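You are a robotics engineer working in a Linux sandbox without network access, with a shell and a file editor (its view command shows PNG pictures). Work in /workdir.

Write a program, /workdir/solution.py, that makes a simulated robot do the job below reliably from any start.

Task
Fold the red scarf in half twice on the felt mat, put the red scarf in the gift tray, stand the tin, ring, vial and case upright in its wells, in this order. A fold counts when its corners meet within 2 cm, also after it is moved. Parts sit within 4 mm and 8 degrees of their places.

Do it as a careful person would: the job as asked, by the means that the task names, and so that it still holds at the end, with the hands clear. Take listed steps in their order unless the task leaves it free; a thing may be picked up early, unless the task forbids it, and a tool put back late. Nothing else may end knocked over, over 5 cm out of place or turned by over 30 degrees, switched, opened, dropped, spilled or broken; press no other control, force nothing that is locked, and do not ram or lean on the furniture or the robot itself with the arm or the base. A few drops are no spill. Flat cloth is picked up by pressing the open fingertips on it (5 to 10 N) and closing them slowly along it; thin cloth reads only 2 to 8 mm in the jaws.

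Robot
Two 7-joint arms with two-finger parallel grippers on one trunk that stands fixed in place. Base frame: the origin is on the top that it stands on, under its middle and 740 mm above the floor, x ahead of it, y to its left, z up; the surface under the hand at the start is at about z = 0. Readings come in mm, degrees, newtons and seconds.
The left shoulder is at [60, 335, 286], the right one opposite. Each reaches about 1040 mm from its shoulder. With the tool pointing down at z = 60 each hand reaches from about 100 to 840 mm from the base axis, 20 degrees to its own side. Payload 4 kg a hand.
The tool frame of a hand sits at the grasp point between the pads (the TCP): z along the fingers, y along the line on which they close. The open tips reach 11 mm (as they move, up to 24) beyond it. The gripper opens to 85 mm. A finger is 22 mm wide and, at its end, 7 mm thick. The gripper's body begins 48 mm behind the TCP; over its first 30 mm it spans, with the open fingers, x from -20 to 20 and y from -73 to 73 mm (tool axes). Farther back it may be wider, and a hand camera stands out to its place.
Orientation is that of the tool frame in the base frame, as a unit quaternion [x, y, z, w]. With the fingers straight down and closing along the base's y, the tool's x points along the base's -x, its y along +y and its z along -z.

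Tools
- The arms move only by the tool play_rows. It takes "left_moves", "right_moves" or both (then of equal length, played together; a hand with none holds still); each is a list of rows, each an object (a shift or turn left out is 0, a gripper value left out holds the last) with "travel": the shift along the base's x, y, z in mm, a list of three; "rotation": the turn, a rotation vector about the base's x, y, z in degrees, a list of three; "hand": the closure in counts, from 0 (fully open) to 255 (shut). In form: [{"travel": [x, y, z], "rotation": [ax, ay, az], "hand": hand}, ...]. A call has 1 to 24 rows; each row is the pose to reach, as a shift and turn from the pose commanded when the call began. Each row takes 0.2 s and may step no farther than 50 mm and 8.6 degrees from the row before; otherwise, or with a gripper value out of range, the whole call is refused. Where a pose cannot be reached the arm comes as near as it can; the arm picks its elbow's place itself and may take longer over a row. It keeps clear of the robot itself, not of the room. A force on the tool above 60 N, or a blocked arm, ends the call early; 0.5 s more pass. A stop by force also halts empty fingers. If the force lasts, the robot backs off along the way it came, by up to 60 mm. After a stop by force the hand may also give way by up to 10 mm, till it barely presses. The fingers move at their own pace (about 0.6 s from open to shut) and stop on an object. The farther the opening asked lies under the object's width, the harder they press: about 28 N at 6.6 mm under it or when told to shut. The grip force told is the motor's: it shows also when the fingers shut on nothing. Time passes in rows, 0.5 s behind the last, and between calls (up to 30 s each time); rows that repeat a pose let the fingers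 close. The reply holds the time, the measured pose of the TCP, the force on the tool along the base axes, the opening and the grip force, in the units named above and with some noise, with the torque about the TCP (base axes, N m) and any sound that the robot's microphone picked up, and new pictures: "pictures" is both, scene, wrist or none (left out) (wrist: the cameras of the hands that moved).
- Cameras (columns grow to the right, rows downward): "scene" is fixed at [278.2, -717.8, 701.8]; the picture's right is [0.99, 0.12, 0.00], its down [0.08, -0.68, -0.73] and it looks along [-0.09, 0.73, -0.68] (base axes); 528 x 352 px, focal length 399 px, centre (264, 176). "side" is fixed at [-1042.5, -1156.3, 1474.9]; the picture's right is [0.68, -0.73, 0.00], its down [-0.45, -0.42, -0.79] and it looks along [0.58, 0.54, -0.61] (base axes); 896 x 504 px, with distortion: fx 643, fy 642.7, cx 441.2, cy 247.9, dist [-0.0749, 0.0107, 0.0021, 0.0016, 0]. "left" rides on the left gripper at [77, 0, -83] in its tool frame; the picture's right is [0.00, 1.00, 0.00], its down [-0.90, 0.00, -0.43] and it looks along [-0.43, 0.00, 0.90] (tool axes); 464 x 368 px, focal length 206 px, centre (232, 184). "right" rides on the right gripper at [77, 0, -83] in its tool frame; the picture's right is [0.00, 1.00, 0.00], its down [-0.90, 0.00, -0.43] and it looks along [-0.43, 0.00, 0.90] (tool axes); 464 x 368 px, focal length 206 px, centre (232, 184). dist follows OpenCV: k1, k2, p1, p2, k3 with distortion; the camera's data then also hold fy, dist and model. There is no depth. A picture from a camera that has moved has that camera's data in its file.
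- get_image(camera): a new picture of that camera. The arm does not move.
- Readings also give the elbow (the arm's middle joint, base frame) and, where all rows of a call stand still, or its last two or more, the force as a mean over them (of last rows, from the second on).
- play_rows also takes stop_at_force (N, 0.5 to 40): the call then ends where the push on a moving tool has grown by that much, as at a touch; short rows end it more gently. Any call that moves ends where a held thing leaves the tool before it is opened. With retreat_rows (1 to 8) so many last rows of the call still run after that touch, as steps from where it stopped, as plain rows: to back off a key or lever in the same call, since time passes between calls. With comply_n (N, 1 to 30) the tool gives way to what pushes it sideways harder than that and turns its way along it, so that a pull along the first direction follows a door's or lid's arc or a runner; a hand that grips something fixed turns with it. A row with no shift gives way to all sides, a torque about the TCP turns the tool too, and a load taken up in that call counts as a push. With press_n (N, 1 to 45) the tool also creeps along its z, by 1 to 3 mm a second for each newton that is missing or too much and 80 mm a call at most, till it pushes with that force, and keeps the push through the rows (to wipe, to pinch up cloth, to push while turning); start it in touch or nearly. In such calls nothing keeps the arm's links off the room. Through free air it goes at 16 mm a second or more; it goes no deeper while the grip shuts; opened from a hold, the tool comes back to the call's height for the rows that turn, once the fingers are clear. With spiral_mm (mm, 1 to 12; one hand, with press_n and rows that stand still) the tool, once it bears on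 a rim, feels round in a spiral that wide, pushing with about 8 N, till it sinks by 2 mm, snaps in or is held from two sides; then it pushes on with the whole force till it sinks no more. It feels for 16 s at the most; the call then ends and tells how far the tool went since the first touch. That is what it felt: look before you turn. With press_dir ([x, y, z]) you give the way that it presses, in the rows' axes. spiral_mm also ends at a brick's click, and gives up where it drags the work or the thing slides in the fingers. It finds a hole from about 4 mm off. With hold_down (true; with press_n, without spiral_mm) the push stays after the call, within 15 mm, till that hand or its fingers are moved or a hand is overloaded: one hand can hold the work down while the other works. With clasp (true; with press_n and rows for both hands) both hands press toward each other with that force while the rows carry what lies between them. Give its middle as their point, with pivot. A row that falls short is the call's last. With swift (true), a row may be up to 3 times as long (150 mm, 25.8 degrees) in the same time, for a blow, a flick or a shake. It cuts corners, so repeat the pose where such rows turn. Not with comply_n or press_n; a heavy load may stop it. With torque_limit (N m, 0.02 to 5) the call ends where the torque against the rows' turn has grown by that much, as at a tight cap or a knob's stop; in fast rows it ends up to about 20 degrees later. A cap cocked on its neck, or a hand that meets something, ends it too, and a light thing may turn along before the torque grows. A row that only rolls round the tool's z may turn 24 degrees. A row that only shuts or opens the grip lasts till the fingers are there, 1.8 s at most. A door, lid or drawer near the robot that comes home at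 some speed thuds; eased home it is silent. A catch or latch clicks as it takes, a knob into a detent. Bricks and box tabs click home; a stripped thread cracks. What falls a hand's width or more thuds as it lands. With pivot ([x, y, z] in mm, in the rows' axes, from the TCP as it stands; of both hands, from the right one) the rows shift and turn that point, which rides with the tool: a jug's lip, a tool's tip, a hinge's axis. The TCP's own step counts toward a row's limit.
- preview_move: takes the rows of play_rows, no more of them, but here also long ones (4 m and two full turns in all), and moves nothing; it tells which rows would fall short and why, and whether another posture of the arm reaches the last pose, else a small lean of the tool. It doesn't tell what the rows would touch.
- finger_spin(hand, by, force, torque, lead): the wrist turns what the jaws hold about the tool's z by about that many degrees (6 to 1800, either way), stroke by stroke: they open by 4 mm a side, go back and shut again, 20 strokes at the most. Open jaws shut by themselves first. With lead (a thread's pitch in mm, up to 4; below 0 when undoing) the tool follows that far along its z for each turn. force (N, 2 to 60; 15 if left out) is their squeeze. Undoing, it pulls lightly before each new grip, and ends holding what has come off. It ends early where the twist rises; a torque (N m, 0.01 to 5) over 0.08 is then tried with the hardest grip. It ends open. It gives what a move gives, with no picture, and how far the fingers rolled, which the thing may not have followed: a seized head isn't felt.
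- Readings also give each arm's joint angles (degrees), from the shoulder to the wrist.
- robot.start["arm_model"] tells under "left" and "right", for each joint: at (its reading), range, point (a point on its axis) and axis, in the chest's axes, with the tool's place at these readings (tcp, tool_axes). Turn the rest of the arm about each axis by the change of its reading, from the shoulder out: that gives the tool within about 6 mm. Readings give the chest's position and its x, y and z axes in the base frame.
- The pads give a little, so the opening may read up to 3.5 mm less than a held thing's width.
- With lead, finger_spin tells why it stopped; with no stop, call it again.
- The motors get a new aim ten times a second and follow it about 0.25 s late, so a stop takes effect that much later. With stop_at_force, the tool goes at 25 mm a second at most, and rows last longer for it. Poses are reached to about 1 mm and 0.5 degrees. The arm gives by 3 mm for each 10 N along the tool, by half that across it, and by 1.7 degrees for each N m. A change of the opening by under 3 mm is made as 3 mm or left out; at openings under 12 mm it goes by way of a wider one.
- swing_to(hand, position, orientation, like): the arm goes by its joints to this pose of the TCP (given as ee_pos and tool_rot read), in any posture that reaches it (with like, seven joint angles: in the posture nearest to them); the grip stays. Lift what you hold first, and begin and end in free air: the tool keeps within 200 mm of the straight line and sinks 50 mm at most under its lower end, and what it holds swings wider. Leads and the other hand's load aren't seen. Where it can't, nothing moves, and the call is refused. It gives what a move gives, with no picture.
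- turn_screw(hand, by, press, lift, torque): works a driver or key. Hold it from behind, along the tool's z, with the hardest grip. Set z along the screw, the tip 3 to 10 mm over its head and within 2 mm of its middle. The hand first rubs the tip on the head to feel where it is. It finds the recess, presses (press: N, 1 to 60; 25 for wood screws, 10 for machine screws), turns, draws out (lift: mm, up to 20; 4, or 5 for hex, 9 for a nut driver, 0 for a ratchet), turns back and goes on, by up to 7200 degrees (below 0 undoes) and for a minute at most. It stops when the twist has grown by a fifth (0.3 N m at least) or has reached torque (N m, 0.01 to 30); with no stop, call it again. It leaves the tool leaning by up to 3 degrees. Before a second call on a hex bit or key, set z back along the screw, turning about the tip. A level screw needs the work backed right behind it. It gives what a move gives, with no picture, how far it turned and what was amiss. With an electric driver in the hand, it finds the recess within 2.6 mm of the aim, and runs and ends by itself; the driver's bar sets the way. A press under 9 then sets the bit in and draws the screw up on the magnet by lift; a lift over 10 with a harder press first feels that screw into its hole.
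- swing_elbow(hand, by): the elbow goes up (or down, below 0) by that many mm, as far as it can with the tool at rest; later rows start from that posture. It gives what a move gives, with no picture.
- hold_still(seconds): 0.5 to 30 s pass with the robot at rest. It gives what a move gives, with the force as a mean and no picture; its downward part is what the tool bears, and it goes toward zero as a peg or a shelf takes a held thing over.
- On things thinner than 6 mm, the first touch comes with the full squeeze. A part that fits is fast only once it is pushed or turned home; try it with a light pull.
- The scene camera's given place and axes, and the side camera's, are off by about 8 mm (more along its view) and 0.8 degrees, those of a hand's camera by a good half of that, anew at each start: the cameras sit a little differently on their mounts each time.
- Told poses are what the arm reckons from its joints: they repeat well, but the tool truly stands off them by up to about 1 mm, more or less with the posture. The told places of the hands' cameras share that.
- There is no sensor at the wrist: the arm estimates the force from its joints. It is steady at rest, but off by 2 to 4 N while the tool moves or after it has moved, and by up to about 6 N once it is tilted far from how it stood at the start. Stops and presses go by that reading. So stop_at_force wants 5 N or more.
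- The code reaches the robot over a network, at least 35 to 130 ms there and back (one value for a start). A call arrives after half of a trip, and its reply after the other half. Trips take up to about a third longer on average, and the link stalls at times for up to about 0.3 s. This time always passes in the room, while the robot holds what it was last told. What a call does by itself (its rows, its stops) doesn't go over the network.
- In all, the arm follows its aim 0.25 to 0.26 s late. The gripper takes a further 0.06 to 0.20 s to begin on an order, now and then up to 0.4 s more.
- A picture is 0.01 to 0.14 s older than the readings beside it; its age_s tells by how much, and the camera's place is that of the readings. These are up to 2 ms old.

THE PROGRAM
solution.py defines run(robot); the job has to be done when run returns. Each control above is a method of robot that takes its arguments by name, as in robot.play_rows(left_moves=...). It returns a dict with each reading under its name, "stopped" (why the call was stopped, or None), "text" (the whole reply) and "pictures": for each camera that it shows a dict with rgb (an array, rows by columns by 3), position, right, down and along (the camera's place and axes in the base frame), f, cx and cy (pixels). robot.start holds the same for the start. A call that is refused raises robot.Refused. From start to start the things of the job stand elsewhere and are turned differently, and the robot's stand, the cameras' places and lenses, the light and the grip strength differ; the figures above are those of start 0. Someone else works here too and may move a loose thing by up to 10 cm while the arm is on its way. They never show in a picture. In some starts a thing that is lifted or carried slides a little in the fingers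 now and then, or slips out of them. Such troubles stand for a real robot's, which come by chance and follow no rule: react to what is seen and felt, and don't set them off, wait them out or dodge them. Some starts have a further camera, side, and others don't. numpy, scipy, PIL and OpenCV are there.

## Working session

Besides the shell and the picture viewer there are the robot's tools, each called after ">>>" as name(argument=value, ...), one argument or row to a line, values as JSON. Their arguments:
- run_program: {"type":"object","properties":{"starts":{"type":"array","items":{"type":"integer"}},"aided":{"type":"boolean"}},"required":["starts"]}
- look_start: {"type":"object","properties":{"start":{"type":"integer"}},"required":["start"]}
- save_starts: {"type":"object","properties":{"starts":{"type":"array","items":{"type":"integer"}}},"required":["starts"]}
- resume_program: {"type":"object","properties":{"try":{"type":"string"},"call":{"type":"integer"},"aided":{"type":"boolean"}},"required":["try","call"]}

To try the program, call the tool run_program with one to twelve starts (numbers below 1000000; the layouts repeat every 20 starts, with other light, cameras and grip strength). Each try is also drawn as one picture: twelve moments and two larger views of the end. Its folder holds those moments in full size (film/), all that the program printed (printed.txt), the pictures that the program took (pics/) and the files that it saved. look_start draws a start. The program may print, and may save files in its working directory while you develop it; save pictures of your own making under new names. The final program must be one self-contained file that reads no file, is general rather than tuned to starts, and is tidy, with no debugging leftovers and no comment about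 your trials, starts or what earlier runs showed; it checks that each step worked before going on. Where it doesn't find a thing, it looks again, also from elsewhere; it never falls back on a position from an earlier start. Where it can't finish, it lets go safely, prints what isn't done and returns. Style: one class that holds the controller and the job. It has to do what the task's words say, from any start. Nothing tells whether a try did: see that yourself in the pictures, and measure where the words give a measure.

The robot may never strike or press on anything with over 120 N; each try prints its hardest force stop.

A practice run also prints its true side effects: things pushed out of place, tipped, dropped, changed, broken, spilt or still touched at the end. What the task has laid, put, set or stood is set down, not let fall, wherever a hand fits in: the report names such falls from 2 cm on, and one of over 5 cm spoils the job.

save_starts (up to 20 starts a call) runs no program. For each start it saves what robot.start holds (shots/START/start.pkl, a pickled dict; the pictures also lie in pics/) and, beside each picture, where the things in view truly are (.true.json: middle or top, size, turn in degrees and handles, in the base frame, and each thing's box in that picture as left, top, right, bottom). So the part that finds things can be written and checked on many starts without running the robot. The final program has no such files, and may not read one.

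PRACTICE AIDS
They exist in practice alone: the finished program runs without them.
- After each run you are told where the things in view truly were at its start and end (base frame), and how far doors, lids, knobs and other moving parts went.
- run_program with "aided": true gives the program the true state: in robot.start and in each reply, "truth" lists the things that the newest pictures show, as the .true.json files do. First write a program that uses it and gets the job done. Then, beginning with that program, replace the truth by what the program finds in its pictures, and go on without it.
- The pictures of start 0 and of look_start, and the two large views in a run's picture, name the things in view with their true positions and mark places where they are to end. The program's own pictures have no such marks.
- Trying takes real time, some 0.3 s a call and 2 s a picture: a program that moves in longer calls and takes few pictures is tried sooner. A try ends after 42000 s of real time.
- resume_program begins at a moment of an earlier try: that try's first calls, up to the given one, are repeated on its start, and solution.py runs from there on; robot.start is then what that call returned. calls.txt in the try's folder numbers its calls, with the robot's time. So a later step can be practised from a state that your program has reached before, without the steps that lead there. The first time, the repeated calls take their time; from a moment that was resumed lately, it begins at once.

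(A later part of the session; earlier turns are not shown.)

>>> run_program(
  starts=[477,480,483,469,472,476,478,482],
  aided=true,
)

```text
start 477: the program ran to its end; ended at 827 s after 417 calls; force stops 0; side effects: none; picture: runs/228_start477/film.png
truly, at the start (base frame, mm): red scarf middle [400.0, 353.0, 3.0], its own corners [[220.0, 533.0, 3.0], [220.0, 173.0, 3.0], [580.0, 173.0, 3.0], [580.0, 533.0, 3.0]], 100% lying open; felt mat top [460.0, 373.0, 3.0], turned 90.0 degrees; gift tray top [292.0, -37.0, 4.0], turned 90.0 degrees; hair pin tin middle [339.0, -333.0, 13.0], turned 129.0 degrees; wooden scarf ring middle [109.0, -187.0, 13.0], turned 130.0 degrees; glitter vial middle [527.0, -282.0, 21.0], turned -107.0 degrees; brooch case middle [194.0, -327.0, 15.0], turned -143.0 degrees; small wicker basket middle [516.0, -85.0, 20.0], turned -87.0 degrees; gift tray middle [292.0, -77.0, 15.0], turned -90.0 degrees; bare hair stick middle [232.0, -446.0, 22.0], turned -90.0 degrees; bare hair stick middle [232.0, -484.0, 22.0], turned -90.0 degrees
truly, at the end (base frame, mm): red scarf middle [400.0, 353.0, 3.0], its own corners [[220.0, 533.0, 3.0], [220.0, 173.0, 3.0], [580.0, 173.0, 3.0], [580.0, 533.0, 3.0]], 100% lying open; felt mat top [460.0, 373.0, 3.0], turned 90.0 degrees; gift tray top [292.0, -37.0, 4.0], turned 90.0 degrees; hair pin tin middle [339.0, -333.0, 13.0], turned 129.0 degrees; wooden scarf ring middle [108.0, -1.0, 13.0], turned 176.0 degrees; glitter vial middle [531.0, -282.0, 21.0], turned -160.0 degrees; brooch case middle [194.0, -327.0, 15.0], turned -143.0 degrees; small wicker basket middle [517.0, -82.0, 20.0], turned -86.0 degrees; gift tray middle [292.0, -77.0, 15.0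], turned -90.0 degrees; bare hair stick middle [232.0, -446.0, 22.0], turned -90.0 degrees; hair stick pattern card middle [619.0, -645.0, 133.0], turned -90.0 degrees; bare hair stick middle [232.0, -484.0, 22.0], turned -90.0 degrees; stick rest middle [210.0, -485.0, 11.0], turned -90.0 degrees; folded teal t-shirt middle [345.0, 768.0, 31.0], turned -89.0 degrees; bare hair stick middle [232.0, -522.0, 22.0], turned -90.0 degrees; folded teal t-shirt middle [355.0, 772.0, 10.0], turned -91.0 degrees

start 480: the program ran to its end; ended at 207 s after 105 calls; force stops 0; side effects: none; picture: runs/228_start480/film.png
truly, at the start (base frame, mm): red scarf middle [400.0, 353.0, 3.0], its own corners [[220.0, 533.0, 3.0], [220.0, 173.0, 3.0], [580.0, 173.0, 3.0], [580.0, 533.0, 3.0]], 100% lying open; felt mat top [460.0, 373.0, 3.0], turned 90.0 degrees; gift tray top [292.0, -37.0, 4.0], turned 90.0 degrees; hair pin tin middle [81.0, -224.0, 13.0], turned -163.0 degrees; wooden scarf ring middle [187.0, -309.0, 13.0], turned 4.0 degrees; glitter vial middle [101.0, -143.0, 21.0], turned -26.0 degrees; brooch case middle [392.0, -306.0, 15.0], turned -133.0 degrees; small wicker basket middle [504.0, -78.0, 20.0], turned -91.0 degrees; gift tray middle [292.0, -77.0, 15.0], turned -90.0 degrees; bare hair stick middle [232.0, -446.0, 22.0], turned -90.0 degrees
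truly, at the end (base frame, mm): red scarf middle [400.0, 353.0, 3.0], its own corners [[220.0, 533.0, 3.0], [220.0, 173.0, 3.0], [580.0, 173.0, 3.0], [580.0, 533.0, 3.0]], 100% lying open; felt mat top [460.0, 373.0, 3.0], turned 90.0 degrees; gift tray top [292.0, -38.0, 4.0], turned 90.0 degrees; hair pin tin middle [81.0, -224.0, 13.0], turned -163.0 degrees; wooden scarf ring middle [193.0, -298.0, 13.0], turned 52.0 degrees; glitter vial middle [104.0, -140.0, 21.0], turned -9.0 degrees; brooch case middle [392.0, -306.0, 15.0], turned -133.0 degrees; gift tray middle [292.0, -78.0, 15.0], turned -90.0 degrees; bare hair stick middle [232.0, -446.0, 22.0], turned -90.0 degrees; bare hair stick middle [232.0, -484.0, 22.0], turned -90.0 degrees; stick rest middle [210.0, -485.0, 11.0], turned -90.0 degrees; folded teal t-shirt middle [345.0, 768.0, 31.0], turned -89.0 degrees; bare hair stick middle [232.0, -522.0, 22.0], turned -90.0 degrees; small wicker basket middle [504.0, -78.0, 20.0], turned -91.0 degrees; folded teal t-shirt middle [355.0, 772.0, 10.0], turned -91.0 degrees

start 483: the program ran to its end; ended at 208 s after 109 calls; force stops 0; side effects: none; picture: runs/228_start483/film.png
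truly, at the start (base frame, mm): red scarf middle [400.0, 353.0, 3.0], its own corners [[220.0, 533.0, 3.0], [220.0, 173.0, 3.0], [580.0, 173.0, 3.0], [580.0, 533.0, 3.0]], 100% lying open; felt mat top [460.0, 373.0, 3.0], turned 90.0 degrees; gift tray top [292.0, -37.0, 4.0], turned 90.0 degrees; hair pin tin middle [21.0, -241.0, 13.0], turned 1.0 degrees; wooden scarf ring middle [322.0, -288.0, 13.0], turned 91.0 degrees; glitter vial middle [374.0, -270.0, 21.0], turned -58.0 degrees; brooch case middle [108.0, -138.0, 15.0], turned 102.0 degrees; small wicker basket middle [523.0, -125.0, 20.0], turned -90.0 degrees; gift tray middle [292.0, -77.0, 15.0], turned -90.0 degrees; bare hair stick middle [232.0, -446.0, 22.0], turned -90.0 degrees
truly, at the end (base frame, mm): red scarf middle [400.0, 353.0, 3.0], its own corners [[220.0, 533.0, 3.0], [220.0, 173.0, 3.0], [580.0, 173.0, 3.0], [580.0, 533.0, 3.0]], 100% lying open; felt mat top [460.0, 373.0, 3.0], turned 90.0 degrees; gift tray top [292.0, -37.0, 4.0], turned 90.0 degrees; hair pin tin middle [21.0, -241.0, 13.0], turned 1.0 degrees; wooden scarf ring middle [322.0, -288.0, 13.0], turned 114.0 degrees; glitter vial middle [385.0, -270.0, 21.0], turned -93.0 degrees; brooch case middle [108.0, -138.0, 15.0], turned 102.0 degrees; gift tray middle [292.0, -77.0, 15.0], turned -90.0 degrees; small wicker basket middle [523.0, -125.0, 20.0], turned -90.0 degrees; bare hair stick middle [232.0, -446.0, 22.0], turned -90.0 degrees; bare hair stick middle [232.0, -484.0, 22.0], turned -90.0 degrees; stick rest middle [210.0, -485.0, 11.0], turned -90.0 degrees; bare hair stick middle [232.0, -522.0, 22.0], turned -90.0 degrees; folded teal t-shirt middle [345.0, 768.0, 31.0], turned -89.0 degrees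; folded teal t-shirt middle [355.0, 772.0, 10.0], turned -91.0 degrees; spacer bead middle [160.0, -630.0, 8.0], turned -90.0 degrees

start 469: the program ran to its end; ended at 211 s after 99 calls; force stops 0; side effects: none; picture: runs/228_start469/film.png
truly, at the start (base frame, mm): red scarf middle [350.0, -97.0, 3.0], its own corners [[170.0, 83.0, 3.0], [170.0, -277.0, 3.0], [530.0, -277.0, 3.0], [530.0, 83.0, 3.0]], 100% lying open; felt mat top [410.0, -77.0, 3.0], turned 90.0 degrees; gift tray top [242.0, -488.0, 4.0], turned 90.0 degrees; hair pin tin middle [11.0, -748.0, 13.0], turned 102.0 degrees; wooden scarf ring middle [230.0, -786.0, 13.0], turned 176.0 degrees; glitter vial middle [86.0, -677.0, 21.0], turned -39.0 degrees; brooch case middle [464.0, -746.0, 15.0], turned -91.0 degrees; bare hair stick middle [182.0, -897.0, 22.0], turned -90.0 degrees; bare hair stick middle [182.0, -935.0, 22.0], turned -90.0 degrees; stick rest middle [160.0, -935.0, 11.0], turned -90.0 degrees; bare hair stick middle [182.0, -973.0, 22.0], turned -90.0 degrees; spacer bead middle [110.0, -1080.0, 8.0], turned -90.0 degrees; pearl bead middle [160.0, -1080.0, 11.0], turned -90.0 degrees; gift tray middle [242.0, -528.0, 15.0], turned -90.0 degrees; pearl bead middle [210.0, -1080.0, 11.0], turned -90.0 degrees; folded teal t-shirt middle [295.0, 318.0, 31.0], turned -89.0 degrees
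truly, at the end (base frame, mm): red scarf middle [350.0, -97.0, 3.0], its own corners [[170.0, 83.0, 3.0], [170.0, -277.0, 3.0], [530.0, -277.0, 3.0], [530.0, 83.0, 3.0]], 100% lying open; felt mat top [410.0, -77.0, 3.0], turned 90.0 degrees; gift tray top [242.0, -487.0, 4.0], turned 90.0 degrees; hair pin tin middle [11.0, -748.0, 13.0], turned 102.0 degrees; wooden scarf ring middle [221.0, -803.0, 13.0], turned -44.0 degrees; glitter vial middle [90.0, -680.0, 21.0], turned 8.0 degrees; brooch case middle [464.0, -746.0, 15.0], turned -91.0 degrees; gift tray middle [242.0, -527.0, 15.0], turned -90.0 degrees; bare hair stick middle [182.0, -897.0, 22.0], turned -90.0 degrees; bare hair stick middle [182.0, -935.0, 22.0], turned -90.0 degrees; stick rest middle [160.0, -935.0, 11.0], turned -90.0 degrees; bare hair stick middle [182.0, -973.0, 22.0], turned -90.0 degrees; folded teal t-shirt middle [295.0, 318.0, 31.0], turned -89.0 degrees; folded teal t-shirt middle [305.0, 322.0, 10.0], turned -91.0 degrees; small wicker basket middle [465.0, -535.0, 20.0], turned -95.0 degrees; teal t-shirt middle [598.0, 402.0, 40.0], its own corners (two of the hem, then the upper outer ends) [[519.0, 397.0, 9.0], [591.0, 406.0, 9.0], [647.0, 303.0, 9.0], [543.0, 479.0, 9.0]], the middle of its top edge [682.0, 379.0, 13.0], 20% lying open

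start 472: the program ran to its end; ended at 218 s after 113 calls; force stops 0; side effects: none; picture: runs/228_start472/film.png
truly, at the start (base frame, mm): red scarf middle [350.0, 3.0, 3.0], its own corners [[170.0, 183.0, 3.0], [170.0, -177.0, 3.0], [530.0, -177.0, 3.0], [530.0, 183.0, 3.0]], 100% lying open; felt mat top [410.0, 23.0, 3.0], turned 90.0 degrees; gift tray top [242.0, -388.0, 4.0], turned 90.0 degrees; hair pin tin middle [75.0, -614.0, 13.0], turned 163.0 degrees; wooden scarf ring middle [369.0, -690.0, 13.0], turned 30.0 degrees; glitter vial middle [468.0, -695.0, 21.0], turned -77.0 degrees; brooch case middle [290.0, -664.0, 15.0], turned -11.0 degrees; bare hair stick middle [182.0, -797.0, 22.0], turned -90.0 degrees; bare hair stick middle [182.0, -835.0, 22.0], turned -90.0 degrees; bare hair stick middle [182.0, -873.0, 22.0], turned -90.0 degrees; stick rest middle [160.0, -835.0, 11.0], turned -90.0 degrees; pearl bead middle [210.0, -980.0, 11.0], turned -90.0 degrees; pearl bead middle [160.0, -980.0, 11.0], turned -90.0 degrees; spacer bead middle [110.0, -980.0, 8.0], turned -90.0 degrees; bead tray middle [160.0, -1080.0, 5.0], turned -90.0 degrees; gift tray middle [242.0, -428.0, 15.0], turned -90.0 degrees
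truly, at the end (base frame, mm): red scarf middle [350.0, 3.0, 3.0], its own corners [[170.0, 183.0, 3.0], [170.0, -177.0, 3.0], [530.0, -177.0, 3.0], [530.0, 183.0, 3.0]], 100% lying open; felt mat top [410.0, 23.0, 3.0], turned 90.0 degrees; gift tray top [242.0, -388.0, 4.0], turned 90.0 degrees; hair pin tin middle [75.0, -614.0, 13.0], turned 163.0 degrees; wooden scarf ring middle [373.0, -685.0, 13.0], turned -19.0 degrees; glitter vial middle [477.0, -693.0, 21.0], turned -151.0 degrees; brooch case middle [290.0, -664.0, 15.0], turned -11.0 degrees; small wicker basket middle [457.0, -438.0, 20.0], turned -92.0 degrees; hair stick pattern card middle [569.0, -995.0, 133.0], turned -90.0 degrees; bare hair stick middle [182.0, -797.0, 22.0], turned -90.0 degrees; gift tray middle [242.0, -428.0, 15.0], turned -90.0 degrees; folded teal t-shirt middle [295.0, 418.0, 31.0], turned -89.0 degrees; bare hair stick middle [182.0, -835.0, 22.0], turned -90.0 degrees; stick rest middle [160.0, -835.0, 11.0], turned -90.0 degrees; bare hair stick middle [182.0, -873.0, 22.0], turned -90.0 degrees; folded teal t-shirt middle [305.0, 422.0, 10.0], turned -91.0 degrees

start 476: the program ran to its end; ended at 576 s after 307 calls; force stops 0; side effects: none; picture: runs/228_start476/film.png
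truly, at the start (base frame, mm): red scarf middle [400.0, 303.0, 3.0], its own corners [[220.0, 483.0, 3.0], [220.0, 123.0, 3.0], [580.0, 123.0, 3.0], [580.0, 483.0, 3.0]], 100% lying open; felt mat top [460.0, 323.0, 3.0], turned 90.0 degrees; gift tray top [292.0, -87.0, 4.0], turned 90.0 degrees; hair pin tin middle [237.0, -346.0, 13.0], turned -85.0 degrees; wooden scarf ring middle [433.0, -378.0, 13.0], turned 1.0 degrees; glitter vial middle [605.0, -348.0, 21.0], turned -138.0 degrees; brooch case middle [329.0, -384.0, 15.0], turned 121.0 degrees; small wicker basket middle [496.0, -137.0, 20.0], turned -90.0 degrees; gift tray middle [292.0, -127.0, 15.0], turned -90.0 degrees; bare hair stick middle [232.0, -496.0, 22.0], turned -90.0 degrees; bare hair stick middle [232.0, -534.0, 22.0], turned -90.0 degrees; stick rest middle [210.0, -535.0, 11.0], turned -90.0 degrees; bare hair stick middle [232.0, -572.0, 22.0], turned -90.0 degrees
truly, at the end (base frame, mm):

start 478: the program ran to its end; ended at 303 s after 149 calls; force stops 0; side effects: none; picture: runs/228_start478/film.png
truly, at the start (base frame, mm): red scarf middle [350.0, 353.0, 3.0], its own corners [[170.0, 533.0, 3.0], [170.0, 173.0, 3.0], [530.0, 173.0, 3.0], [530.0, 533.0, 3.0]], 100% lying open; felt mat top [410.0, 373.0, 3.0], turned 90.0 degrees; gift tray top [242.0, -38.0, 4.0], turned 90.0 degrees; hair pin tin middle [373.0, -304.0, 13.0], turned -97.0 degrees; wooden scarf ring middle [189.0, -349.0, 13.0], turned 143.0 degrees; glitter vial middle [449.0, -348.0, 21.0], turned 24.0 degrees; brooch case middle [179.0, -275.0, 15.0], turned -66.0 degrees; small wicker basket middle [482.0, -86.0, 20.0], turned -90.0 degrees; gift tray middle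 [242.0, -78.0, 15.0], turned -90.0 degrees; hair stick pattern card middle [569.0, -645.0, 133.0], turned -90.0 degrees
truly, at the end (base frame, mm): red scarf middle [350.0, 353.0, 3.0], its own corners [[170.0, 533.0, 3.0], [170.0, 173.0, 3.0], [530.0, 173.0, 3.0], [530.0, 533.0, 3.0]], 100% lying open; felt mat top [410.0, 373.0, 3.0], turned 90.0 degrees; gift tray top [242.0, -38.0, 4.0], turned 90.0 degrees; hair pin tin middle [373.0, -304.0, 13.0], turned -97.0 degrees; wooden scarf ring middle [195.0, -356.0, 13.0], turned 103.0 degrees; glitter vial middle [448.0, -356.0, 21.0], turned 173.0 degrees; brooch case middle [179.0, -275.0, 15.0], turned -66.0 degrees; small wicker basket middle [482.0, -85.0, 20.0], turned -89.0 degrees; bare hair stick middle [182.0, -447.0, 22.0], turned -90.0 degrees; hair stick pattern card middle [566.0, -645.0, 133.0], turned -89.0 degrees; bare hair stick middle [182.0, -485.0, 22.0], turned -90.0 degrees; stick rest middle [160.0, -485.0, 11.0], turned -90.0 degrees; gift tray middle [242.0, -78.0, 15.0], turned -90.0 degrees; bare hair stick middle [182.0, -523.0, 22.0], turned -90.0 degrees; pearl bead middle [210.0, -630.0, 11.0], turned -90.0 degrees; folded teal t-shirt middle [295.0, 768.0, 31.0], turned -89.0 degrees

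start 482: the program ran to its end; ended at 181 s after 97 calls; force stops 0; side effects: none; picture: runs/228_start482/film.png
truly, at the start (base frame, mm): red scarf middle [400.0, 153.0, 3.0], its own corners [[220.0, 333.0, 3.0], [220.0, -27.0, 3.0], [580.0, -27.0, 3.0], [580.0, 333.0, 3.0]], 100% lying open; felt mat top [460.0, 173.0, 3.0], turned 90.0 degrees; gift tray top [292.0, -238.0, 4.0], turned 90.0 degrees; hair pin tin middle [545.0, -533.0, 13.0], turned -57.0 degrees; wooden scarf ring middle [162.0, -542.0, 13.0], turned -142.0 degrees; glitter vial middle [369.0, -502.0, 21.0], turned 82.0 degrees; brooch case middle [301.0, -531.0, 15.0], turned -171.0 degrees; bare hair stick middle [232.0, -647.0, 22.0], turned -90.0 degrees; bare hair stick middle [232.0, -685.0, 22.0], turned -90.0 degrees; bare hair stick middle [232.0, -723.0, 22.0], turned -90.0 degrees; stick rest middle [210.0, -685.0, 11.0], turned -90.0 degrees; gift tray middle [292.0, -278.0, 15.0], turned -90.0 degrees; hair stick pattern card middle [619.0, -845.0, 133.0], turned -90.0 degrees; small wicker basket middle [531.0, -291.0, 20.0], turned -88.0 degrees; pearl bead middle [260.0, -830.0, 11.0], turned -90.0 degrees; pearl bead middle [210.0, -830.0, 11.0], turned -90.0 degrees
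truly, at the end (base frame, mm): red scarf middle [400.0, 153.0, 3.0], its own corners [[220.0, 333.0, 3.0], [220.0, -27.0, 3.0], [580.0, -27.0, 3.0], [580.0, 333.0, 3.0]], 100% lying open; felt mat top [460.0, 173.0, 3.0], turned 90.0 degrees; gift tray top [292.0, -238.0, 4.0], turned 90.0 degrees; hair pin tin middle [545.0, -533.0, 13.0], turned -57.0 degrees; wooden scarf ring middle [157.0, -590.0, 13.0], turned 5.0 degrees; glitter vial middle [370.0, -502.0, 21.0], turned 80.0 degrees; brooch case middle [301.0, -531.0, 15.0], turned -171.0 degrees; gift tray middle [292.0, -278.0, 15.0], turned -90.0 degrees; bare hair stick middle [232.0, -647.0, 22.0], turned -89.0 degrees; bare hair stick middle [232.0, -685.0, 22.0], turned -90.0 degrees; stick rest middle [210.0, -685.0, 11.0], turned -90.0 degrees; small wicker basket middle [531.0, -291.0, 20.0], turned -88.0 degrees; bare hair stick middle [232.0, -723.0, 22.0], turned -90.0 degrees; pearl bead middle [260.0, -830.0, 11.0], turned -90.0 degrees; pearl bead middle [210.0, -830.0, 11.0], turned -90.0 degrees; folded teal t-shirt middle [345.0, 568.0, 31.0], turned -89.0 degrees
```

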